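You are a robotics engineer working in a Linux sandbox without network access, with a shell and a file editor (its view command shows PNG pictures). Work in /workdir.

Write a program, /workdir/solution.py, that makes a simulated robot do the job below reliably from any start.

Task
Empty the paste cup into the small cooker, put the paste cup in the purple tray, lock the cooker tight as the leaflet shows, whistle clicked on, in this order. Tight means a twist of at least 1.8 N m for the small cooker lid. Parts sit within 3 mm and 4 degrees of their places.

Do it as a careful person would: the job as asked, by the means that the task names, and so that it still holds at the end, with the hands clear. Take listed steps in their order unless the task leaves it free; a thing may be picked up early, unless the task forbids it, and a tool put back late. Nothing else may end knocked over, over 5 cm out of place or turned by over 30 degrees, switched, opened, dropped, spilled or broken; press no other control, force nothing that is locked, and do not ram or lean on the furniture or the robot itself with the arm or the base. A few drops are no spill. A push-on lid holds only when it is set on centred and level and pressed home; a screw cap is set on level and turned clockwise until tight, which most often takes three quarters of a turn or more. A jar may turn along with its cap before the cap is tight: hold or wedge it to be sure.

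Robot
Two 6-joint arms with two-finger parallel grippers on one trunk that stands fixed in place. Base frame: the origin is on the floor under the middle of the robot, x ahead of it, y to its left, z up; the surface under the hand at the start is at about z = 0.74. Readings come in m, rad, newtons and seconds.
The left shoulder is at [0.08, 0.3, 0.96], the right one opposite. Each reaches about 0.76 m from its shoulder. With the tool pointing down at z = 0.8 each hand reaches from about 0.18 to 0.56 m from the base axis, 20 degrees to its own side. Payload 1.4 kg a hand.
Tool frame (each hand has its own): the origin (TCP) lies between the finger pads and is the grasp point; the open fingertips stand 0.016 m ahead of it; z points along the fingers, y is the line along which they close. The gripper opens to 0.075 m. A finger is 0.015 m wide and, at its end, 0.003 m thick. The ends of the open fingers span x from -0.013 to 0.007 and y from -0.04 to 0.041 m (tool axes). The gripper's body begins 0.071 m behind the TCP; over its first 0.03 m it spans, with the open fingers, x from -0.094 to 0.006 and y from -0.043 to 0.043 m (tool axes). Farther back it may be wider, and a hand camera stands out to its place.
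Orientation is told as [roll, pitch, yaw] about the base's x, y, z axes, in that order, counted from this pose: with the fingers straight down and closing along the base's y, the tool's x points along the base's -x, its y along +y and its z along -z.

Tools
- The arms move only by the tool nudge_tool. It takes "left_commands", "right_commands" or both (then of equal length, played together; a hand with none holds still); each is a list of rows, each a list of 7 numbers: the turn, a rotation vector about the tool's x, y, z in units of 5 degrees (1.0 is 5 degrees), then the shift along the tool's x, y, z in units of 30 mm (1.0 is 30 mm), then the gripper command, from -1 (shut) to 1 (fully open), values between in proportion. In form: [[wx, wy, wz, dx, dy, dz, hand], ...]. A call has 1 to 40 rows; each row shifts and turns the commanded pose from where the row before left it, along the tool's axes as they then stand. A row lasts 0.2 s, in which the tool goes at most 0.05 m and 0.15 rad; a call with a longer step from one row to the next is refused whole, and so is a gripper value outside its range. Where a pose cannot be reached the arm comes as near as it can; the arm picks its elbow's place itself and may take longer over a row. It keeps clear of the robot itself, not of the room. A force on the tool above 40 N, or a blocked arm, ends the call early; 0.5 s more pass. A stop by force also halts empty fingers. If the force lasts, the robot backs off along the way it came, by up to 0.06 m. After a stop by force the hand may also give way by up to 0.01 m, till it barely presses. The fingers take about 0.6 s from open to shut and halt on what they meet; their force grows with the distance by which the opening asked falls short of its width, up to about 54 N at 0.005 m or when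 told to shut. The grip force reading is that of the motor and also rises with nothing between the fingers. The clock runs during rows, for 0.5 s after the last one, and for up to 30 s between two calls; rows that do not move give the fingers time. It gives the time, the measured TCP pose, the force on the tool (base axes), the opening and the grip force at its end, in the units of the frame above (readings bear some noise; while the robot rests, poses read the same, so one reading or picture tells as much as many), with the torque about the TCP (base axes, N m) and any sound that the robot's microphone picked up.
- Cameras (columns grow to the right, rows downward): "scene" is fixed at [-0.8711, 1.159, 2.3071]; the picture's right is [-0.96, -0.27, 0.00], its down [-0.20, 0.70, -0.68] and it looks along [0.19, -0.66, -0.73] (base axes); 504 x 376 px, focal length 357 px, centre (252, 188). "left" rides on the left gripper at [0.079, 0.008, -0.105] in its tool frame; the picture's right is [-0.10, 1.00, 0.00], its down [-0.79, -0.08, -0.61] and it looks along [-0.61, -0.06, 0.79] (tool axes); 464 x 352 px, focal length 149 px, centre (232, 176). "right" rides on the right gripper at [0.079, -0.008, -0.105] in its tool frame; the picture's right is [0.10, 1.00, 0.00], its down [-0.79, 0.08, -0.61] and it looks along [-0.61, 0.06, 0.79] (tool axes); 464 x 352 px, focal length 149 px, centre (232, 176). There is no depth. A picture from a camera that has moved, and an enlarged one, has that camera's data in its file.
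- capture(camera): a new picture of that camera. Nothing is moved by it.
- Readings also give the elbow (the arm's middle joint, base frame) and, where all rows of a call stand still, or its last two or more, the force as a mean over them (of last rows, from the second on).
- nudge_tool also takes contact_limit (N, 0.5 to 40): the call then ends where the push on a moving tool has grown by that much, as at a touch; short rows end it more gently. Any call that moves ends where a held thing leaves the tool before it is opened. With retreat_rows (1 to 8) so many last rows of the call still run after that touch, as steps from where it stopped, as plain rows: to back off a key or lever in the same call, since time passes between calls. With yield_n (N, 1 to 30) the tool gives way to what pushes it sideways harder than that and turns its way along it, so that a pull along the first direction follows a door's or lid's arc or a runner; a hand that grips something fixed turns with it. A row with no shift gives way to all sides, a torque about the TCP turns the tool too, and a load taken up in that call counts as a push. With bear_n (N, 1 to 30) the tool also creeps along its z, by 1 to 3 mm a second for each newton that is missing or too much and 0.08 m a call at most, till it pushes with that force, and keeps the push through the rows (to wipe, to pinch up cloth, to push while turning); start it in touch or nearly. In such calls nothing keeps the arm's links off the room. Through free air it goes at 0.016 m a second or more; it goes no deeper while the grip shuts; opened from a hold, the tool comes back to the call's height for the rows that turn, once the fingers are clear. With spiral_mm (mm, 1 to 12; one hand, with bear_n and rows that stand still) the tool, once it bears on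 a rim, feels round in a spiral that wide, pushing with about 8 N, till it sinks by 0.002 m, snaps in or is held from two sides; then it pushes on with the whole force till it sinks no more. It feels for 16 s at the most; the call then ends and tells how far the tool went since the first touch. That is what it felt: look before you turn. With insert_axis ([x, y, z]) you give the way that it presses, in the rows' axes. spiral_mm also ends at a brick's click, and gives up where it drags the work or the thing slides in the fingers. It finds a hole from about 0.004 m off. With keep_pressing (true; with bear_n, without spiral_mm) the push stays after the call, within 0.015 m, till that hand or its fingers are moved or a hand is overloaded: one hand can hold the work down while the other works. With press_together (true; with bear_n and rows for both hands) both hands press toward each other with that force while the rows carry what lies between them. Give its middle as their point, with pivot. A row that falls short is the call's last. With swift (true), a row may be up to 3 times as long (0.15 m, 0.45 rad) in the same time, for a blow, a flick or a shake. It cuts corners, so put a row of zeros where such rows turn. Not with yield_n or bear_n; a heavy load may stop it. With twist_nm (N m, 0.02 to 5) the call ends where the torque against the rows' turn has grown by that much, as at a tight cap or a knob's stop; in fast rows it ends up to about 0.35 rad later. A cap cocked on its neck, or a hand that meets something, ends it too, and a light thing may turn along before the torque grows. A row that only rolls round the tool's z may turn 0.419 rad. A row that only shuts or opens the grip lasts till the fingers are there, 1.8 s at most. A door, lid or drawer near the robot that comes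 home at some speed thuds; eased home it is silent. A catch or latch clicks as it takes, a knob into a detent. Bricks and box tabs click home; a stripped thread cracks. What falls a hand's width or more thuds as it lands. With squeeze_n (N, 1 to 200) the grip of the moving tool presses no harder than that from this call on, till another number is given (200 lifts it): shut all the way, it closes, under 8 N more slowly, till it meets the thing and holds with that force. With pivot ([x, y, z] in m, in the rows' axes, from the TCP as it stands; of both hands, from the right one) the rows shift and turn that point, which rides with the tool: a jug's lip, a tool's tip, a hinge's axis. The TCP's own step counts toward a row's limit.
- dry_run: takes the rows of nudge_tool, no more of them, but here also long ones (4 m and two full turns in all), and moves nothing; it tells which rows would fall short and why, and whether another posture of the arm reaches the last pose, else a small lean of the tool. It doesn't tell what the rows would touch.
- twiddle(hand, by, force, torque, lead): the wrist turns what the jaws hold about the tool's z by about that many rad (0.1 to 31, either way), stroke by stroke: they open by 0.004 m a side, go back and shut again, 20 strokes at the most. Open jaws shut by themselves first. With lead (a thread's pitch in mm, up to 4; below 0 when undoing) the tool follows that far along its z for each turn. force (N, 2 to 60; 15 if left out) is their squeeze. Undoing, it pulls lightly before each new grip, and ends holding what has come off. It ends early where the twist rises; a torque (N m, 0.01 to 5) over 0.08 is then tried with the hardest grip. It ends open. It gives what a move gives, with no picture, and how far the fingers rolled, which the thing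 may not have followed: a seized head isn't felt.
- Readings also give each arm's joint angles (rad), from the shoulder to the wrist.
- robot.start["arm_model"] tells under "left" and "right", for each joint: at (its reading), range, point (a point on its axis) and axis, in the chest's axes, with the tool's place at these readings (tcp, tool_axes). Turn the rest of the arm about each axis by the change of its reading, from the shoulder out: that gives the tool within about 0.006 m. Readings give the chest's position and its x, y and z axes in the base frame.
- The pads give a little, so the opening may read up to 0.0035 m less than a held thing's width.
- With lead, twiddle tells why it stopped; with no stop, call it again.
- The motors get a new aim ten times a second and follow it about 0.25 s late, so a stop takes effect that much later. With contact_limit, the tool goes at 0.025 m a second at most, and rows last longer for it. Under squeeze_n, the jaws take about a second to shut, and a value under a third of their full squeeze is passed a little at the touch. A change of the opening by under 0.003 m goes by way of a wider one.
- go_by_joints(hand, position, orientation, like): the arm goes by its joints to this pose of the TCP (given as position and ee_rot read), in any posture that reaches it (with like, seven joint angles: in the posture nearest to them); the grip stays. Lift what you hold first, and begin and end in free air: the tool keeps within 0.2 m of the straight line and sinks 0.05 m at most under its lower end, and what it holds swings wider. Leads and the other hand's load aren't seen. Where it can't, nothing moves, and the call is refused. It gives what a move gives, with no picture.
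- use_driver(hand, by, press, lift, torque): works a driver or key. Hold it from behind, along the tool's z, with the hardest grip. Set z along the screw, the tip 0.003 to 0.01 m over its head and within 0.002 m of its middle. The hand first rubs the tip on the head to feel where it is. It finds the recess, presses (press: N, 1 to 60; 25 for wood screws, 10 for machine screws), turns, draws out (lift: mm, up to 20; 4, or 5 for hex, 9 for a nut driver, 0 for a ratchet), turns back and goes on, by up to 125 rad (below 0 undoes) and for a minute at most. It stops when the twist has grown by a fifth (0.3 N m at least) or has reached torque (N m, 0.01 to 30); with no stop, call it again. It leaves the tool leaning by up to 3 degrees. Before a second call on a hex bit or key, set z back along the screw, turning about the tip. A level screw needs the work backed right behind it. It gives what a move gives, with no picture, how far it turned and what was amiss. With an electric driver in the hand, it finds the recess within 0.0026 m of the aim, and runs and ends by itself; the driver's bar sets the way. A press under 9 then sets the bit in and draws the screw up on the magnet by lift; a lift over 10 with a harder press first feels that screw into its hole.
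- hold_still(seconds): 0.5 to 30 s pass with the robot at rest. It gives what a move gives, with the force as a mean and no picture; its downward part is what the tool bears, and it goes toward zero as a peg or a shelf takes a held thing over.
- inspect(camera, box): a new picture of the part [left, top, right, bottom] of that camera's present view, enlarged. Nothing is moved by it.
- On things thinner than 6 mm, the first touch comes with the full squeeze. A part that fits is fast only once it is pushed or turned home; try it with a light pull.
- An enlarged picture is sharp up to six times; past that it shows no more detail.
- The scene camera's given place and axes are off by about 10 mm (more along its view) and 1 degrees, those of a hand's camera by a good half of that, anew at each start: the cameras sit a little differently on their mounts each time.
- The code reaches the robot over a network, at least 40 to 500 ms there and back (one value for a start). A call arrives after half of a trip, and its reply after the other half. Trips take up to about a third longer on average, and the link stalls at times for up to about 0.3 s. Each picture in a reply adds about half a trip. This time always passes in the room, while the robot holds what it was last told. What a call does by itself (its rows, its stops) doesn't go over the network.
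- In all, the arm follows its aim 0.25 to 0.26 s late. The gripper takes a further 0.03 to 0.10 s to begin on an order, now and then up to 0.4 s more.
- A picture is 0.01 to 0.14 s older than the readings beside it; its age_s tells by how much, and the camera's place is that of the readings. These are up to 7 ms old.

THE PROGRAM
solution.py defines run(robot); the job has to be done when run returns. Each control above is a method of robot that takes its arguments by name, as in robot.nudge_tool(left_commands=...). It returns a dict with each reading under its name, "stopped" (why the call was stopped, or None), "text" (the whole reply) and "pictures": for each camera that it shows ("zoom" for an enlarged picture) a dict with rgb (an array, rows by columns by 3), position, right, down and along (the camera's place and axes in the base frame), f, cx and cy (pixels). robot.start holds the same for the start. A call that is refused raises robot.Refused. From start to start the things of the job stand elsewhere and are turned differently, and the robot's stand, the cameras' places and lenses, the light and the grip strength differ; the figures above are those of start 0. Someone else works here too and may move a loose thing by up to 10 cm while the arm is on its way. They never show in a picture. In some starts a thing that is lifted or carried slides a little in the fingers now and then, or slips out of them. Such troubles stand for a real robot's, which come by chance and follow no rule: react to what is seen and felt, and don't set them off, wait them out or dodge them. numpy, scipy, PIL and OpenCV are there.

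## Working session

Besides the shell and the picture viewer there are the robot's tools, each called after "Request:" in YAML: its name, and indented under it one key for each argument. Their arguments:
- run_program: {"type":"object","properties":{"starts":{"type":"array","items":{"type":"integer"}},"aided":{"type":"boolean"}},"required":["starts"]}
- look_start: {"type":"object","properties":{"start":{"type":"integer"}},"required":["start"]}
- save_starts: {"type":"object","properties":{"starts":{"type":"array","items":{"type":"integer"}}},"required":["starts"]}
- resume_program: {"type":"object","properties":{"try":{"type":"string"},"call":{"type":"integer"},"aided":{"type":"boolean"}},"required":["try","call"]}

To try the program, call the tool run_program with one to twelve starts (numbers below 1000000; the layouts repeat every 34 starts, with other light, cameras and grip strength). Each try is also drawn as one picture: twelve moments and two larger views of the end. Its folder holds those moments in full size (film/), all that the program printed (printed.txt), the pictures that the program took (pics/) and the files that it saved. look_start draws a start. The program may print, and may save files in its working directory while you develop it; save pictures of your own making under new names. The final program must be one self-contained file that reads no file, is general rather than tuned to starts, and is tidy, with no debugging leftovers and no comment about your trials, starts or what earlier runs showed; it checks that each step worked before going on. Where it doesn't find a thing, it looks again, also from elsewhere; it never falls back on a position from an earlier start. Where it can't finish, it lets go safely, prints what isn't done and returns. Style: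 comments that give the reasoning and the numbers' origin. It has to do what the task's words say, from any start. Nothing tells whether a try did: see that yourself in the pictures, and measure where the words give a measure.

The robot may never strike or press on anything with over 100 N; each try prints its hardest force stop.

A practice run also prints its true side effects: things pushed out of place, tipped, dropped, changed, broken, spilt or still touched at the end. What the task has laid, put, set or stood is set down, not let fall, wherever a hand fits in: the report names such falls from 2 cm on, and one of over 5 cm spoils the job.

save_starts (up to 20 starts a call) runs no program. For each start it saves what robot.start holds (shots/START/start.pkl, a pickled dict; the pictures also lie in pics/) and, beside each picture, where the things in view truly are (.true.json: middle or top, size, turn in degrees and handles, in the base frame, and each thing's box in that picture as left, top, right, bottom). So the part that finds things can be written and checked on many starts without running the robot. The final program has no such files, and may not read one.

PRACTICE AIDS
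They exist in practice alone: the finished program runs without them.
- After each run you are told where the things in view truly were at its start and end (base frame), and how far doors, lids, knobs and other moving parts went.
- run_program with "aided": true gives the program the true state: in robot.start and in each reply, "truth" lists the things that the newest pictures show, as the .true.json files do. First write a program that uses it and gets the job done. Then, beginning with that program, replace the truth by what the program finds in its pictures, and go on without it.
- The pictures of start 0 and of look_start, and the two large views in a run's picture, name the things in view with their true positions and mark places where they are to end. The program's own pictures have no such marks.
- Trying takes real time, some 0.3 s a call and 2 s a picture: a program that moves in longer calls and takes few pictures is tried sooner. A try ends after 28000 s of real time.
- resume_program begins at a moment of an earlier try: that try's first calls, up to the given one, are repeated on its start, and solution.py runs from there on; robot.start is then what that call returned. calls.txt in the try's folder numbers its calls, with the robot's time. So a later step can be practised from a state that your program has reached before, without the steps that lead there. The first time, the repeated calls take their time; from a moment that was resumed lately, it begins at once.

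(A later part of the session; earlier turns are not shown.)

```bash
cd /workdir && sed -n 1,125p src/40_vision.py
```

```text
# -------------------------------------------------------------------- vision

class Picture:
    """A hand camera's picture, its colour features, and the parts of it that the arms cover."""

    def __init__(self, data, arm, arms):
        self.arm, self.focal, self.centre = arm, data["f"], np.array([data["cx"], data["cy"]])
        rgb = data["rgb"].astype(np.float32)
        self.size = np.array(rgb.shape[1::-1])
        self.colour = cv2.GaussianBlur(rgb / 255, (0, 0), 0.7)
        # Log ratios of the channels do not change with brightness; the added 12 calms the noise in the dark.
        # Wood has red/blue near e^0.8 and red/green near e^0.45; a colour cast moves these by about 0.1.
        red, green, blue = np.moveaxis(np.log(cv2.GaussianBlur(rgb, (0, 0), 0.8) + 12), -1, 0)
        greenish, bright = green - (red + blue) / 2, np.maximum(np.maximum(red, green), blue)
        grey = np.clip((0.5 - np.hypot(red - blue, 1.7 * greenish)) / 0.35, 0, 1)
        yellow = (greenish - 0.1) / 0.2
        self.features = np.clip(np.dstack([
            grey, (blue - green - 0.08) / 0.25, yellow, np.maximum(grey, yellow), (red - green - 0.6) / 0.3,
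            (5.3 - bright) / 1.3, grey * (bright - 4.5) / 0.5, np.maximum(grey, (4.6 - bright) / 0.6), 0 * grey]), 0, 1)
        self.free = np.ones(rgb.shape[:2], np.uint8)
        for each in arms:
            for part in arm_parts(each, each.q, each.width)[:4 if each is arm else None]:
                self.cover(part, 0.002 if each is arm else 0.008)

    def cover(self, part, margin):
        corners = np.array(list(itertools.product((-0.75, 0.75), repeat=3)))
        points = (part[:, None, :3] + (part[:, None, 3:] + margin) * corners).reshape(-1, 3)
        pixels, depth = self.project(invert(self.arm.camera()), points)
        if (depth > 0.02).sum() > 2:
            cv2.fillConvexPoly(self.free, cv2.convexHull(pixels[depth > 0.02].astype(np.int32)), 0)

    def project(self, view, points):
        """Pixels and depths of points; `view` is their frame as seen from the camera."""
        points = place(view, points)
        depth = points[..., 2]
        return self.centre + self.focal * points[..., :2] / np.maximum(depth, 0.005)[..., None], depth

    def index(self, pixels):
        column, row = np.moveaxis(np.clip(pixels, 0, self.size - 1).astype(int), -1, 0)
        return row, column

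    def shows(self, pixels, masked=True):
        inside = ((pixels > 2) & (pixels < self.size - 2)).all(-1)
        return inside & (self.free[self.index(pixels)] > 0) if masked else inside

    def feature(self, pixels, which):
        return self.features[(*self.index(pixels), np.asarray(which, int))]

    def spot_score(self, view, spots):
        """How well the colours fit a thing at each of many places; zero where too little of it shows."""
        score, enough = 0, True
        for which, points, weight in spots:
            pixels, _ = self.project(view, points)
            shown = self.shows(pixels)
            score = score + weight * (self.feature(pixels, which) * shown).sum(-1) / np.maximum(shown.sum(-1), 1)
            enough = enough & (shown.mean(-1) > 0.55)
        return score * enough

    def contrast(self, view, rows, wide=1.0):
        """How much more of its feature lies inside each edge point than outside it."""
        step = rows[:, 3:6] * rows[:, 10:] * wide
        inner, outer = (self.project(view, rows[:, :3] + way * step)[0] for way in (-1, 1))
        change = length(self.colour[self.index(inner)] - self.colour[self.index(outer)])
        return self.feature(inner, rows[:, 9]) - self.feature(outer, rows[:, 9]) + np.minimum(change, 0.25)

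    def find_edges(self, view, rows, reach):
        """The best edge within `reach` pixels of each outline point: its pixel, normal and whether it is clear."""
        pixels, _ = self.project(view, rows[:, :3])
        outward, along = (self.project(view, rows[:, :3] + 1e-4 * rows[:, k:k + 3])[0] - pixels for k in (3, 6))
        normal = along[:, ::-1] * [1, -1] / (length(along)[:, None] + 1e-12)
        normal *= np.sign((normal * outward).sum(1))[:, None]
        way = np.arange(-reach - 2, reach + 2.01, 0.5)
        line = pixels[:, None] + way[:, None] * normal[:, None]
        colour = cv2.remap(self.colour, (line - 0.5).astype(np.float32), None, cv2.INTER_LINEAR,
                           borderMode=cv2.BORDER_REPLICATE)
        slope = length(colour[:, 2:] - colour[:, :-2])
        before, here, after = slope[:, 2:-4], slope[:, 3:-3], slope[:, 4:-2]
        feature = self.feature(line, rows[:, 9:10])
        likely = np.clip(0.3 + 2 * (feature[:, :-8] - feature[:, 8:]), 0.1, 1)
        strength = np.sqrt(here) * likely * (here >= before) * (here >= after) * (here > 0.025)
        best = np.argmax(strength * np.exp(-0.7 * (way[4:-4] / reach)**2), axis=1)
        before, here, after, strength = (v[np.arange(len(rows)), best] for v in (before, here, after, strength))
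        offset = way[4:-4][best] + 0.25 * (before - after) / np.minimum(before - 2 * here + after, -1e-9)
        return pixels + offset[:, None] * normal, normal, strength > 0.02


def adjoint(pose):
    """Turns a small move in the pose's own axes into spin and velocity at the base origin."""
    axes = pose[:3, :3]
    return np.hstack([screws(axes.T, origin(pose)), np.vstack([0 * axes, axes])])


def spread(tilt, yaw, sideways, height):
    """A pose's standard deviations, from degrees and mm."""
    return np.array([tilt * DEG, tilt * DEG, yaw * DEG, sideways / 1000, sideways / 1000, height / 1000])


def slip(swing, slide):
    """Standard deviations in tool axes for a held thing, which mostly swings (degrees) and slides (mm) on the pads."""
    return np.r_[np.array([0.3, 1, 0.3]) * swing * DEG, np.array([1, 0.15, 1]) * slide / 1000]


class World:
    """What is known of the things, the joint offsets and the camera mounts: one Kalman filter.

    The motors' readings are off by degrees, but the things have known sizes and stand on a level table.
    So each picture tells both where a thing is and how the camera, and with it the hand, truly stands.
    """

    def __init__(self, motors):
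        self.robot, self.arms = motors.robot, motors.arms
        self.things = make_things()
        self.tray, self.lid, self.pot, self.cup, self.gasket, self.whistle, self.leaflet = self.things
        keys = [*self.things, *itertools.product(self.arms, ("joints", "mount"))]
        self.slot = {key: slice(6 * i, 6 * i + 6) for i, key in enumerate(keys)}
        self.cov = np.zeros((6 * len(keys), 6 * len(keys)))
        self.random = np.random.default_rng(0)
        self.lenses = motors.robot.start["pictures"]
        self.area = None  # corners of a part of the table that is known to be there
        for arm in self.arms:
            # The stated errors: 2 to 6 degrees for the hand, about 5 mm and 0.5 degrees for its camera.
            # Yet the fingertips are only some millimetres off, so the joints' errors largely cancel there.
            tip = arm.jacobian(arm.q, np.zeros(3))
            joints = self.slot[arm, "joints"]
            alone = np.array([0.8, 2.2, 2.2, 2.2, 2.2, 2.2]) * DEG
```

```bash
cd /workdir && cat src/50_plan.py
```

```text
# ------------------------------------------------------------------ planning

ROOM = 0.010  # least clearance at the work, about twice the calibrated error of the hand
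TRANSIT = 0.025  # least clearance on the way, where the soft arm strays more
SHY = 0.04  # more between the arms, since the robot's own guard halts them up to 6 cm apart
SLACK = 3.5 * DEG  # kept from the joints' limits, for friction lag and later corrections
RISE = np.array([0, 0.025, 0.06])  # every grasp and every place is entered from above, through these heights
ALL_ROUND = np.arange(0, 360, 10) * DEG
SHELF = [Block((-0.3, 0.15), (-0.38, 0.38), 0, 0.93), Drum(0.06, 0, 2)]  # the robot's own shelf and mast

PUSH_POINT = np.array([-0.006, 0, 0.015])  # the shut fingertips' corner that meets a handle's side
PUSH_HEIGHT = {1: 0.078, -1: LID_SEAT + 0.022}  # on the pot's handle, and on the lid's
PUSH_FORCE = 13.0  # N; at 0.195 m from the axis this is 2.5 N m
LOCK_TURN = 36.5 * DEG  # from setting the lid on to its stop, where the handles are in line


class Hold:
    """How a thing is held.

    `tools` are tool poses in its frame, each with a merit. The jaws come with `opening` and stop at
    `width`. `allowed` is the error that the grasp bears, in mm: along the hand, along the jaws, and upward.
    """

    def __init__(self, tools, merit, opening, width, allowed, yaws=ALL_ROUND):
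        self.tools = turn(2, yaws) @ tools[:, None]  # a round thing may be held from any side
        self.merit, self.opening, self.width = np.asarray(merit, float), opening, width
        self.allowed, self.yaws = allowed, yaws


class Goal:
    """Poses at which a thing may be set down, each with a merit, relative to the thing that is to bear it.

    A close fit has an `entry`: the height above the seat at which the thing must be centred.
    """

    def __init__(self, support, poses, merit=0.0, entry=None):
        self.support, self.poses, self.merit, self.entry = support, poses, merit + np.zeros(len(poses)), entry

    def frame(self):
        return np.eye(4) if self.support is None else self.support.world()


def make_holds(world):
    """The hand leans outward, since that adds reach and brings the work into its camera's view."""
    cup, rim, lid, knob = (np.array(tilts) for tilts in (
        (25, 35, 45, 55), (38, 38, 26, 26, 46, 46), (20, 32, 8, -6, 20, 32, 8, 41), (40, 28, 48)))
    # The gasket is pinched across its section, the fingertips' lower corner level with its underside.
    corner = 0.016 * np.cos(rim * DEG) + 0.006 * np.sin(rim * DEG)
    sides, backward = np.array([1, -1] * 3), np.repeat([0, 1], 4)
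    return {
        world.cup: Hold(hand(0, 0, 0.047, 0, cup * DEG), [0, 0, 0, 0], OPEN, 0.0535, (2, 3, 4)),
        world.gasket: Hold(hand(GASKET_RADIUS, -0.004 * sides, corner, sides * np.pi / 2, rim * DEG),
                           -abs(rim - 38) / 50, 0.03, 0.0068, (5, 2, 1.2)),
        # The lid is heavy, so it is held where the handle joins it.
        world.lid: Hold(hand(0.105, 0, 0.031 + 0.002 * (lid > 40), np.pi * (1 - backward), lid * DEG),
                        -abs(lid - 20) / 80 - 0.15 * backward, 0.07, 0.0386, (3, 2, 2), yaws=np.zeros(1)),
        world.whistle: Hold(hand(0, 0, 0.02, 0, knob * DEG), -abs(knob - 40) / 50, 0.055, 0.0268, (1.2, 2.5, 2.5))}


def gap(solid, frame, parts):
    """The least distance from a solid or thing at a frame to each group of balls."""
    return (solid.distance(place(invert(frame), parts[..., :3])) - parts[..., 3]).min(-1)


def gap_between(parts, others):
    apart = cdist(parts.reshape(-1, 4)[:, :3], others[:, :3]) - others[:, 3]
    return (apart.min(1).reshape(parts.shape[:-1]) - parts[..., 3]).min(-1)


class Planner:
    """Chooses among sampled poses by reach and by clearance from all that is known to be there."""

    def __init__(self, world):
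        self.world, self.arms, self.holds = world, world.arms, make_holds(world)

    def other(self, arm):
        return self.arms[arm is self.arms[0]]

    def bulk(self, arm, q):
        """An arm and what it holds, as balls."""
        parts, thing = arm_parts(arm, q, arm.width), self.world.held(arm)
        if thing:
            parts.append(balls(place(arm.tool(q) @ thing.pose, thing.skin), 0.004))
        return np.concatenate(parts, -2)

    def clearance(self, arm, q, width, carried=None, grip=None, touch=(), others=None):
        """The room around an arm in each posture. Fingers and a carried thing may meet the things in `touch`."""
        parts = arm_parts(arm, q, width)
        if grip is not None:
            parts.insert(0, balls(place(arm.tool(q) @ grip, carried.skin), 0.0))
        fine, coarse = np.concatenate(parts[:-6], -2), np.concatenate(parts[-6:], -2)
        whole = np.concatenate(parts[:-3], -2)
        # Fingers go where they are sent more exactly than the wrist does, so they need less room.
        room = np.minimum(fine[..., 2].min(-1) + 0.022, (coarse[..., 2] - coarse[..., 3]).min(-1) - TRAY_FLOOR) - TABLE
        room = np.min([room, *(gap(solid, np.eye(4), whole) for solid in SHELF),
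                       gap(Drum(0.07, 0, 1.1), shift(*arm.base[:2]), whole)], axis=0)
        for thing in self.world.things:
            if thing.pose is not None and thing is not carried and thing.holder() is None:
                room = np.minimum(room, gap(thing, thing.world(), coarse))
                if thing not in touch and (thing.parent or thing) not in touch:
                    room = np.minimum(room, gap(thing, thing.world(), fine) + 0.005)
        if others is not None:
            room = np.minimum(room, gap_between(np.concatenate(parts, -2), others) - SHY)
        return room

    def rate(self, arm, tools, width, carried=None, grip=None, touch=(), others=None, need=ROOM):
        """Scores from 0 to 2 for moves, whose poses run along the first axis; minus infinity if impossible."""
        q = arm.solve(tools)
        slack, score = arm.slack(q).min(0), np.full(q.shape[1:-1], -np.inf)
        good = slack > SLACK
        if good.any():
            grip = None if grip is None else np.broadcast_to(grip, tools.shape)[:, good]
            room = self.clearance(arm, q[:, good], width, carried, grip, touch, others).min(0)
            score[good] = np.where(room > need, np.minimum(room / 0.022, 1), -np.inf)
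            score[good] += np.minimum(slack[good] / (15 * DEG), 1) - 0.15 * abs(q[0, good, 4])
        return score

    def access(self, arm, thing, goal, tools=None):
        """For each of a goal's poses and each kind of hold: the best score, and its tool pose in the thing's frame."""
        hold = self.holds[thing]
        tools = hold.tools if tools is None else tools
        moves = shift(z=RISE[:, None, None, None]) @ goal.frame() @ goal.poses[:, None, None] @ tools
        score = self.rate(arm, moves, hold.opening, thing, invert(tools), touch=(goal.support,))
        return score.max(-1) + goal.merit[:, None], tools[np.arange(len(tools)), score.argmax(-1)]

    def grasps(self, arm, thing):
        """For each kind of hold: the best score for a thing where it is, and that tool pose in its frame."""
        hold = self.holds[thing]
        moves = shift(z=RISE[:, None, None]) @ thing.world() @ hold.tools
        score = self.rate(arm, moves, hold.opening, thing, touch=(thing.parent,))
        return score.max(-1), hold.tools[np.arange(len(score)), score.argmax(-1)]

    def transfer(self, thing, goal, pour=False):
        """The best arm and hold to take a thing to a goal: (score, arm, tool pose in the thing's frame)."""
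        hold, options = self.holds[thing], []
        for arm in self.arms:
            score, tools = self.grasps(arm, thing)
            for kind in np.flatnonzero(np.isfinite(score)):
                end = self.access(arm, thing, goal, hold.tools[kind][None])[0].max(initial=-np.inf)
                if pour:  # a cup that cannot go straight on to the tray will be set down for the other arm
                    end = self.pour(arm, invert(tools[kind]))[0] + max(0.5 * end, -0.3)
                options.append((score[kind] + hold.merit[kind] + end, arm, tools[kind]))
        return max(options, key=lambda option: option[0], default=(-np.inf, None, None))

    def room_at(self, thing, poses):
        """How far a thing would stand from all others at each of some poses; the tray does not count."""
        skins = balls(place(poses, thing.skin), 0.0)
        return np.min([gap(each, each.world(), skins) for each in self.world.things
                       if each not in (thing, self.world.tray) and each.pose is not None and not each.holder()], axis=0)

    def free_places(self, thing):
        """Places on the table with room for a thing, the nearer the better."""
        world, count = self.world, 300 if thing.turns else 40
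        x, y, yaw = world.random.uniform([*world.area[0], 0], [*world.area[1], 2 * np.pi], (10 * count, 3)).T
        spots = upright(x, y, TABLE, yaw)
        # A place is beside the tray, or for a small thing well inside it.
        outside = (abs(place(invert(world.tray.world()) @ spots, thing.skin)[..., :2]) - TRAY_HALF).max(-1)
        inside = (outside.max(1) < -0.03) & (thing is world.whistle)
        spots[inside, 2, 3] += TRAY_FLOOR
        spots = spots[(inside | (outside.min(1) > 0.015)) & (self.room_at(thing, spots) > 0.02)][:count]
        return Goal(None, spots, -length(origin(spots) - origin(thing.world())))

    def stopover(self, thing, goal):
        """Free places to set a thing down for a new grasp, from which some hold leads on to the goal."""
        places = self.free_places(thing)
        merit = np.full(len(places.poses), -np.inf)
        for arm in self.arms:
            onward = self.access(arm, thing, goal)[0].max(0, initial=-np.inf) + self.holds[thing].merit
            good = np.isfinite(onward)
            if good.any():
                here = self.access(arm, thing, places, self.holds[thing].tools[good])[0]
                merit = np.maximum(merit, (here + onward[good]).max(1))
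        return Goal(None, places.poses[np.isfinite(merit)], merit[np.isfinite(merit)])

    def tray_places(self):
        """Places for the cup, the better the more room they leave at the things that are handled later."""
        world, (x, y) = self.world, TRAY_HALF - 0.047
        poses = shift(np.linspace(-x, x, 4)[:, None], np.linspace(-y, y, 7), TRAY_FLOOR).reshape(-1, 4, 4)
        spots = world.tray.world() @ poses
        room = self.room_at(world.cup, spots)
        good = (room > 0.012) & (length((origin(spots) - origin(world.gasket.world()))[:, :2]) > GASKET_RADIUS)
        return Goal(world.tray, poses[good], 10 * np.minimum(room[good], 0.06) - 0.6)

    def pour(self, arm, grip):
        """The best way to tip the held cup over the pot: (score, the cup's poses in the pot's frame)."""
        pot, cup = self.world.pot, self.world.cup
        angle = np.arange(0, 141, 10)[:, None, None] * DEG
        # The lip stays 1 cm short of the pot's axis, as the paste leaves it with some speed.
        tipped = turn(2, ALL_ROUND[:, None]) @ shift(-0.01) @ turn(1, angle) @ shift(-0.028, 0, -0.072) @ turn(2, ALL_ROUND)
        above = pot.world() @ shift(z=0.165) @ tipped @ invert(grip)
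        tipped = tipped[:, arm.slack(arm.solve(above[[0, 5, 11]])).min(0) > -5 * DEG]
        if tipped.shape[1] == 0:
            return -np.inf, None
        # It is as low as it can be with cup and hand 15 mm above the plane of the rim.
        body = np.vstack([*hand_parts(self.holds[cup].width), balls(place(grip, cup.skin), 0.0)])
        height = POT_TOP + 0.015 - (place(tipped @ invert(grip), body[:, :3])[..., 2] - body[:, 3]).min(-1)
        tipped = shift(z=height) @ tipped
        q = arm.solve(pot.world() @ tipped @ invert(grip))
        slack = np.minimum.accumulate(arm.slack(q))
        smooth = abs(np.diff(q, axis=0, prepend=q[:1])).max(-1) < 35 * DEG
        room = self.clearance(arm, q, self.holds[cup].width, cup, grip)
        count = np.logical_and.accumulate((slack > 2.5 * DEG) & smooth & (room > ROOM)).sum(0)
        # The paste runs from 55 degrees on and is out by 110; more tilt clears the last of it.
        score = np.where(count > 11, 0.3 * (count - 12) + np.minimum(slack[11] / (10 * DEG), 1), -np.inf)
        score -= 12 * (height[6:12].max(0) - 0.16)
        best = np.argmax(score)
        return score[best], tipped[:count[best], best]

    def push_poses(self, pot, way, angles, radius, skew, tilt):
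        """Tool poses that push, the pot's handle anticlockwise (way 1) or the lid's clockwise (way -1)."""
        tip = turn(2, angles) @ shift(radius, -way * 0.014, PUSH_HEIGHT[way]) @ turn(2, -angles)
        return pot @ tip @ hand(0, 0, 0, way * np.pi / 2 + skew, tilt) @ shift(*-PUSH_POINT)

    def pushers(self, pot):
        """Two arms that can push the handles together, as (arm, way, radius, skew, tilt) each; or None."""
        # With less than 55 degrees of tilt, the wide root of the fingers would meet the other handle.
        skew, tilt = (v.ravel() * DEG for v in np.meshgrid(np.arange(-40, 41, 10), (58, 64)))
        best = -np.inf, None
        for (holder, pusher), radius in itertools.product((self.arms, self.arms[::-1]), (0.195, 0.175, 0.155)):
            ranked = []
            for arm, way, angles in ((holder, 1, [-9, -9, 3]), (pusher, -1, [38, 38, -5])):
                poses = self.push_poses(pot, way, np.array(angles)[:, None] * DEG, radius, skew, tilt)
                poses[0] = shift(z=0.04) @ poses[0]
                score = self.rate(arm, poses, 0.0, touch=(self.world.pot, self.world.lid)) - abs(skew) - abs(tilt - 58 * DEG)
                force = way * pot[:3, 1] * PUSH_FORCE * 0.195 / radius
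                ranked.append([(score[i], (arm, way, radius, skew[i], tilt[i]), q) for i, q in enumerate(arm.solve(poses[2]))
                               if np.isfinite(score[i]) and arm.slack(q + arm.deflection(q, force, PUSH_POINT)) > 0])
            for a, b in itertools.product(*ranked):
                score = a[0] + b[0] + 20 * (radius - 0.195)
                if score > best[0] and gap_between(np.vstack(arm_parts(holder, a[2], 0.0)[2:]),
                                                   np.vstack(arm_parts(pusher, b[2], 0.0))) > 0.008:
                    best = score, [a[1], b[1]]
        return best[1]

    def aside(self, arm):
        """A posture high on the arm's own side, with anything that it holds upright."""
        thing = self.world.held(arm)
        if thing is None:
            return arm.solve(hand(0.3, 0.48 * arm.side, 1.08, 35 * DEG * arm.side, 20 * DEG))
        x, z, yaw = (v.ravel() for v in np.meshgrid((0.32, 0.4, 0.48), (0.86, 0.92, 0.98), ALL_ROUND))
        tools = upright(x, 0.52 * arm.side, z, yaw) @ invert(thing.pose)
        score = self.rate(arm, tools[None], arm.width, thing, thing.pose, need=TRANSIT)
        return arm.solve(tools[np.argmax(score + z)])

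    def line(self, arm, goal):
        """Joint angles for a straight move of the tool."""
        step = difference(arm.tool(), goal)
        parts = np.linspace(0, 1, int(max(length(step[3:]) / 0.004, length(step[:3]) / 0.03)) + 2)[1:]
        path = arm.solve(arm.tool() @ small_move(parts[:, None] * step))
        if arm.slack(path[-1]) < -0.5 * DEG or abs(np.diff([arm.q, *path], axis=0)).max() > 15 * DEG:
            raise Trouble("a straight move is out of reach")
        return path

    def route(self, arm, goal, detours=True):
        """A free joint path to a posture: direct if possible, else by one or two points higher up; or None."""
        carried = self.world.held(arm)
        grip, others = carried and carried.pose, self.bulk(self.other(arm), self.other(arm).q)

        def room(q):
            return self.clearance(arm, q, max(arm.width, arm.opening), carried, grip, others=others)

        def leg(a, b):
            path = np.linspace(a, b, int(abs(b - a) @ [25, 25, 20, 10, 10, 4]) + 2)
            if carried is self.world.cup:  # it has to stay upright
                poses = arm.tool(path) @ grip
                path = arm.solve(upright(*origin(poses).T, heading(poses)) @ invert(grip))
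                if arm.slack(path).min() < DEG or abs(np.diff(path, axis=0)).max() > 25 * DEG:
                    return None
            # Near its ends a path needs no more room than they have themselves.
            away = [length(origin(arm.tool(path)) - origin(arm.tool(end))) for end in (arm.q, goal)]
            need = np.minimum(TRANSIT, np.minimum(*(own - 0.002 + 0.15 * far for own, far in zip(ends, away))))
            return path if (room(path) > need).all() else None

        ends = room(np.array([arm.q, goal]))
        if ends[1] < 0.3 * ROOM or arm.slack(goal) < 0:
            return None
        direct = leg(arm.q, goal)
        if direct is not None or not detours:
            return direct
        for scatter in (0.2, 0.5):
            share = self.world.random.uniform(-0.1, 1.1, (400, 1))
            points = arm.q + share * (goal - arm.q) + self.world.random.normal(size=(400, 6)) * scatter - [0, 0.25, 0, 0, 0, 0]
            points = points[arm.slack(points) > SLACK]
            points = points[room(points) > TRANSIT + 0.01]
            legs = [[], []]
            for point in sorted(points, key=lambda point: length(point - arm.q) + length(goal - point))[:50]:
                there, onward = leg(arm.q, point), leg(point, goal)
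                if there is not None and onward is not None:
                    return np.vstack([there, onward])
                for found, path in zip(legs, (there, onward)):
                    found += [] if path is None else [path]
            for there, onward in itertools.product(legs[0][:6], legs[1][:6]):
                between = leg(there[-1], onward[0])
                if between is not None:
                    return np.vstack([there, between, onward])
        return None

    def viewpoints(self, arm, points, distance, slant, others=None):
        """A few unlike postures from which a camera sees some points, best first, clear of the balls `others`.

        `distance` and `slant` (from the vertical) are those that the line of sight should have.
        """
        middle = (points.min(0) + points.max(0)) / 2
        bearing = np.arctan2(*(middle - arm.base)[1::-1])
        yaw, tilt, far, aside = (v.ravel() for v in np.meshgrid(
            bearing + np.arange(-100, 101, 20) * DEG, np.arange(-5, 56, 10) * DEG, (0.8, 1, 1.25, 1.55), (-0.5, 0, 0.5)))
        # The part of the picture that the fingers leave free is centred 8 degrees off the tool's z.
        sight = vectors(-0.14, aside, 1)
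        sight *= (far * distance / length(sight))[:, None]
        tools = hand(*middle, yaw, tilt) @ shift(*-(origin(arm.mount) + sight).T)
        score = self.rate(arm, tools[None], arm.width, others=others, need=TRANSIT)
        good = np.isfinite(score)
        if not good.any():
            return []
        eyes, seen = origin(tools[good] @ arm.mount)[:, None], place(invert(tools[good] @ arm.mount), points)
        shown = (abs(seen[..., 0]) < 1.3 * seen[..., 2]) & (abs(seen[..., 1] / seen[..., 2] + 0.62) < 0.5)
        rays = points - eyes
        for *centre, radius in () if others is None else others[others[:, 3] > 0.005]:
            along = np.clip(((centre - eyes) * rays).sum(-1) / length(rays)**2, 0, 1)
            shown &= length(eyes + along[..., None] * rays - centre) > radius + 0.008
        steep = np.arccos((eyes[:, 0, 2] - middle[2]) / (far[good] * distance))
        score = (0.2 * score - abs(np.log(far)) - 0.3 * abs(aside))[good] + 4 * shown.mean(1) - 5 * (steep - slant)**2
        postures, order = [], np.argsort(-score)
        for q in arm.solve(tools[good][order[score[order] > score.max() - 0.8]]):
            if all(length(q - better) > 0.4 for better in postures):
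                postures.append(q)
        return postures[:8]
```

```bash
cd /workdir && cat src/60_hands.py
```

```text
# ------------------------------------------------------------ looking, handling

# Places of the left hand (x, y, z, tilt) from which its camera looks over the table; the right one's are mirrored.
LOOKOUTS = [(0.33, 0.3, 1.08, 20), (0.35, 0.1, 1.05, 18), (0.44, 0.42, 1.0, 12), (0.42, 0.2, 1.02, 12),
            (0.5, 0.15, 0.99, 32), (0.5, 0.45, 0.99, 32), (0.28, 0.45, 1.04, 5), (0.28, 0.1, 1.04, 5)]
HOVER = 0.012  # a thing is lined up this far above its first touch; the hand's height scatters by up to 6 mm
BEYOND = 0.004  # and it is lowered this much too far, so that it surely touches


def lookout(arm, x, y, z, tilt):
    return arm.solve(hand(x, y * arm.side, z, 0, tilt * DEG))


def gauge(tool, ahead, aside, up):
    """Turns a miss into multiples of what is allowed (mm): level along the hand, along its jaws, and upward."""
    jaws = tool[:3, 1]
    return np.array([np.cross(jaws, [0, 0, 1]) / ahead, jaws / aside, [0, 0, 1 / up]]) * 1000


class Hands:
    """Looks, grasps and set-downs, each checked before the next begins."""

    def __init__(self, robot):
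        self.motors = Motors(robot)
        self.world = World(self.motors)
        self.plan = Planner(self.world)
        self.arms = self.motors.arms

    def travel(self, arm, *postures):
        """Go to the first of some postures to which the way is direct, or failing that, to which there is any."""
        for detours, q in [(False, q) for q in postures] + [(True, q) for q in postures[:2]]:
            if abs(q - arm.q).max() < 1.5 * DEG:
                return
            path = self.plan.route(arm, q, detours)
            if path is not None:
                return self.motors.follow({arm: path}, 0.65 if self.world.held(arm) else 1.0)
        raise Trouble("no free way was found")

    def straight(self, arm, tool, pace=0.3):
        self.motors.follow({arm: self.plan.line(arm, tool)}, pace)

    def rise(self, arm, height, pace=0.3):
        """Lift the hand straight up, as far toward a height as the arm can."""
        tools = shift(z=np.linspace(height, 0, 9)) @ arm.tool()
        self.straight(arm, tools[np.argmax(arm.slack(arm.solve(tools)) > min(DEG, arm.slack(arm.q) - 1e-6))], pace)

    def park(self, arm):
        self.travel(arm, self.plan.aside(arm))

    def make_way(self, arm, *postures):
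        """Park the other arm if it is near this one's way through some postures."""
        other = self.plan.other(arm)
        way = np.vstack([np.linspace(a, b, 6)[1:] for a, b in zip((arm.q, *postures), postures)])
        if gap_between(self.plan.bulk(arm, way), self.plan.bulk(other, other.q)).min() < 0.06:
            self.park(other)

    def settle(self, arm, point, goal, allowed):
        """Bring a point of the tool to a place; `allowed` is a gauge for the miss.

        Friction leaves each joint about 0.25 degrees off. The wrist has the shortest lever, so it does
        the fine work, and the shoulder moves only for what the wrist cannot do.
        """
        for _ in range(4):
            miss = allowed @ (goal - place(arm.tool(), point[None])[0])
            if abs(miss).max() < 1:
                return
            slopes = allowed @ arm.jacobian(arm.q, point)
            for joints in ([3, 4], [1, 3, 4]):
                change = np.zeros(6)
                change[joints] = np.linalg.lstsq(slopes[:, joints], miss, rcond=None)[0]
                if abs(miss - slopes @ change).max() < 0.8:
                    break
            self.motors.adjust(arm, np.clip(change, -2 * DEG, 2 * DEG) * (abs(change) > 0.1 * DEG))

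    def see(self, arm, *things):
        """Measure things in one enlarged picture; gives those that were found."""
        picture = self.world.shoot(arm, self.world.frame(arm, things))
        return [thing for thing in things if self.world.find(picture, thing)]

    def scan(self, arm):
        """Measure all that a camera shows; gives the things that were found."""
        world, picture = self.world, self.world.shoot(arm)
        if world.leaflet.pose is None:
            world.detect(picture, world.leaflet)
        return [thing for thing in world.things if thing.edges and not thing.hidden and world.find(picture, thing)]

    def search(self, things):
        """Look over the table from one place after another until all the things have been seen."""
        wanted = {thing for thing in things if not thing.holder()}
        for spot, arm in itertools.product(LOOKOUTS, self.arms[::-1]):
            if wanted and not self.world.held(arm):
                try:
                    self.make_way(arm, lookout(arm, *spot))
                    self.travel(arm, lookout(arm, *spot))
                except Trouble:
                    continue
                wanted -= set(self.scan(arm))
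        if wanted:
            raise Trouble("not found: " + ", ".join(sorted(thing.name for thing in wanted)))

    def look_at(self, thing):
        """Look down on a thing with the nearest empty hand, and give that arm."""
        free = [arm for arm in self.arms if not self.world.held(arm)]
        arm = min(free, key=lambda arm: length(arm.base - origin(thing.world())))
        views = self.plan.viewpoints(arm, place(thing.world(), thing.skin), 0.2 + 0.6 * thing.size, 15 * DEG)
        self.make_way(arm, arm.q, *views[:1])
        self.travel(arm, *views)
        if thing not in self.scan(arm):
            raise Trouble("the %s is not where it was" % thing.name)
        return arm

    def gripped(self, arm, thing):
        """The jaws show a thing's width to within the give of the pads, a sixth of it or 2.5 mm."""
        width = self.plan.holds[thing].width
        return abs(arm.width - width) < max(0.0025, width / 6)

    def check_grip(self, arm, thing):
        if not self.gripped(arm, thing):
            raise Trouble("the %s is not in the hand" % thing.name)

    def unmoved(self, thing, before):
        step = difference(before, thing.world())
        return length(step[3:]) < 0.02 and abs(step[2]) < 10 * DEG * thing.turns + np.pi * (not thing.turns)

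    def grasp_pose(self, thing, tool):
        """A grasp in the base frame, raised if the fingertips would dig into the table or clamp the pot's rim."""
        pose = thing.world() @ tool
        floor = origin(self.world.pot.world())[2] + POT_TOP + 0.001 if thing.parent is self.world.pot else self.world.floor(pose)
        tips = place(pose, np.array([[0.0056, 0, 0.016], [-0.0044, 0, 0.016]]))
        return shift(z=max(0, floor - tips[:, 2].min())) @ pose

    def pick(self, arm, thing, tool):
        """Grasp a thing with the tool at a pose in its frame, and lift it. Does nothing if it has been moved."""
        world, hold, before = self.world, self.plan.holds[thing], thing.world()
        high = arm.solve(shift(z=np.array([0.11, 0.09, 0.075, RISE[-1]])) @ before @ tool)
        high = high[np.argmax(np.r_[arm.slack(high[:-1]) > SLACK, True])]
        self.make_way(arm, high, arm.solve(before @ tool))
        arm.opening = hold.opening
        self.travel(arm, high)
        # From high up the thing shows whole; the second look, close by, leaves little way to err on.
        for height in (thing.skin[:, 2].max() - tool[2, 3] + 0.03, 0):
            if thing not in (self.scan(arm) if height else self.see(arm, thing)):
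                raise Trouble("the %s is not where it was" % thing.name)
            if not self.unmoved(thing, before):
                return self.rise(arm, 0.04 * (not height))
            self.straight(arm, shift(z=height) @ self.grasp_pose(thing, tool))
        pose = self.grasp_pose(thing, tool)
        self.settle(arm, np.zeros(3), origin(pose), gauge(pose, *hold.allowed))
        self.motors.jaws(arm, 0.0)
        self.check_grip(arm, thing)
        # Shutting centres the thing between the pads; otherwise it stays as it stood.
        grip = invert(arm.tool()) @ thing.world()
        grip = shift(y=-(grip @ tool)[1, 3]) @ grip
        world.put(thing, arm.tool() @ grip, np.hypot(slip(1.5, 1), spread(1, 1, 0.3, 0)), arm)
        arm.load = np.r_[thing.weight, place(grip, thing.centre)[0]]
        self.rise(arm, RISE[-1], 0.25)
        self.check_grip(arm, thing)

    def watch(self, arm, points, postures):
        """Go to the first of some postures, and post the other hand to see some points meanwhile. Gives that arm."""
        self.make_way(arm, *postures)
        self.travel(arm, postures[0])
        other = self.plan.other(arm)
        views = self.plan.viewpoints(other, points, 0.27, 42 * DEG, np.vstack(self.plan.bulk(arm, postures)))
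        if views:
            self.travel(other, *views)
        return other

    def aim(self, arm, thing, goal):
        """The best of a goal's poses for a thing as it is now held, relative to the goal's support."""
        yaws = turn(2, self.plan.holds[thing].yaws)
        score, tools = self.plan.access(arm, thing, goal, (yaws @ invert(thing.pose))[None])
        if not np.isfinite(score).any():
            return None
        best = score[:, 0].argmax()
        return goal.poses[best] @ tools[best, 0] @ thing.pose

    def carry(self, thing, make_goal):
        """Carry a held thing high over its goal and make sure that this is still there. Gives goal, seat and watcher."""
        arm = thing.holder()
        self.see(arm, thing)
        for _ in range(3):
            goal = make_goal()
            seat = self.aim(arm, thing, goal)
            if seat is None:
                raise Trouble("the %s cannot be brought to its place as it is held" % thing.name)
            before = goal.frame() @ seat
            points = place(before, thing.skin)
            if goal.support:
                points = np.vstack([points, place(goal.frame(), goal.support.skin)])
            postures = arm.solve(shift(z=np.array([RISE[-1] - 0.01, 0])) @ before @ invert(thing.pose))
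            watcher = self.watch(arm, points, postures)
            if goal.support not in [None, *self.scan(watcher)] and goal.support not in self.scan(arm):
                raise Trouble("the %s is not where it was" % goal.support.name)
            after = goal.frame() @ seat
            free = goal.entry is not None or self.plan.room_at(thing, after[None]) > 0.005
            if free and length(origin(after - before)) < 0.02:
                return goal, seat, watcher
        raise Trouble("the place for the %s keeps changing" % thing.name)

    def lower(self, thing, goal, seat, watcher):
        """Line a held thing up over its seat by sight, and lower it until it touches."""
        arm, exact, before = thing.holder(), goal.entry is not None, goal.frame() @ seat
        for looks in range(5 if exact else 1):
            self.check_grip(arm, thing)
            if looks:
                seen = self.see(watcher, goal.support, thing) + self.see(arm, goal.support, thing)
                if len(set(seen)) < 2 or length(origin(goal.frame() @ seat - before)) > 0.02:
                    raise Trouble("the %s could not be lined up" % thing.name)
            else:
                self.see(arm, thing)
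            # The thing hovers on the arc along which the shoulder will lower it.
            point = origin(thing.pose)
            q = arm.solve(shift(z=goal.entry or 0.0) @ goal.frame() @ seat @ invert(thing.pose))
            arc = arm.jacobian(q, point)[:, 1]
            hover = arm.tool(q + SHOULDER * HOVER / arc[2])
            # It may miss that arc by 0.8 mm, a step of the sticky wrist, and be 7 mm off along it.
            allowed = np.array([[1, 0, -arc[0] / arc[2]], [0, 1, -arc[1] / arc[2]], [0, 0, 0.12]]) / 0.0008
            miss = abs(allowed @ origin(hover @ thing.pose - thing.world())).max()
            askew = length(difference(arm.tool(), hover)[:3]) > 2 * DEG
            if looks and miss < 1.15 + 0.15 * looks and not askew:
                break
            if miss > 6 or askew or not looks:
                self.straight(arm, hover, 0.25)
            if exact:
                self.settle(arm, point, origin(hover @ thing.pose), allowed)
        self.motors.sink(arm, point, origin(thing.world() - goal.frame() @ seat)[2] + BEYOND)

    def press(self, thing, force):
        """Hand a held thing's weight over to its seat and press it down with some force more."""
        self.motors.lean(thing.holder(), np.r_[-force, origin(thing.pose)])

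    def release(self, thing, support):
        """Let go of a thing that stands, and draw the hand away upward."""
        world, arm, pose = self.world, thing.holder(), thing.world()
        arm.load = np.zeros(4)
        self.motors.jaws(arm, self.plan.holds[thing].opening)
        if support in (None, world.tray):
            world.put(thing, upright(*origin(pose)[:2], world.floor(pose), heading(pose)), spread(0.3, 3, 4, 0.5))
        else:
            world.put(thing, pose, spread(2, 2, 2, 2), support)
        self.rise(arm, 0.08, 0.4)

    def set_down(self, thing, make_goal):
        """Set a held thing down on the table or in the tray."""
        self.lower(thing, *self.carry(thing, make_goal))
        self.press(thing, 0.3)
        self.release(thing, None)

    def free_hands(self, keep=None):
        for thing in self.world.things:
            if thing.holder() and thing is not keep:
                self.set_down(thing, lambda: self.plan.free_places(thing))

    def fetch(self, thing, make_goal):
        """Get a thing into a hand that can bring it to a goal, setting it down for a new grasp if need be."""
        self.free_hands(keep=thing)
        for _ in range(5):
            if thing.holder():
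                if self.aim(thing.holder(), thing, make_goal()) is not None:
                    return
                stopover = self.plan.stopover(thing, make_goal())
                self.set_down(thing, lambda: stopover)
                self.look_at(thing)
            score, arm, tool = self.plan.transfer(thing, make_goal())
            if not np.isfinite(score):
                score, arm, tool = self.plan.transfer(thing, self.plan.stopover(thing, make_goal()))
            if not np.isfinite(score):
                raise Trouble("no grasp leads on with the %s" % thing.name)
            self.pick(arm, thing, tool)
        raise Trouble("the %s could not be fetched" % thing.name)

    def recover(self, needed):
        """After a trouble: note what is still held, draw both hands back, and look for the things needed next."""
        for arm in self.arms:
            thing = self.world.held(arm)
            if thing and self.gripped(arm, thing):
                arm.load = np.r_[thing.weight, place(thing.pose, thing.centre)[0]]
            else:
                if thing:  # there is no telling where it fell
                    thing.pose = thing.parent = thing = None
                arm.load = np.zeros(4)
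                if arm.opening == 0 and arm.width > 0.002:
                    self.motors.jaws(arm, min(arm.width + 0.02, OPEN))
            if self.plan.clearance(arm, arm.q, arm.width, thing, thing and thing.pose) < TRANSIT:
                self.rise(arm, 0.06)
        for arm in sorted(self.arms, key=lambda arm: self.world.held(arm) is not None):
            self.park(arm)
        self.search(needed)
```

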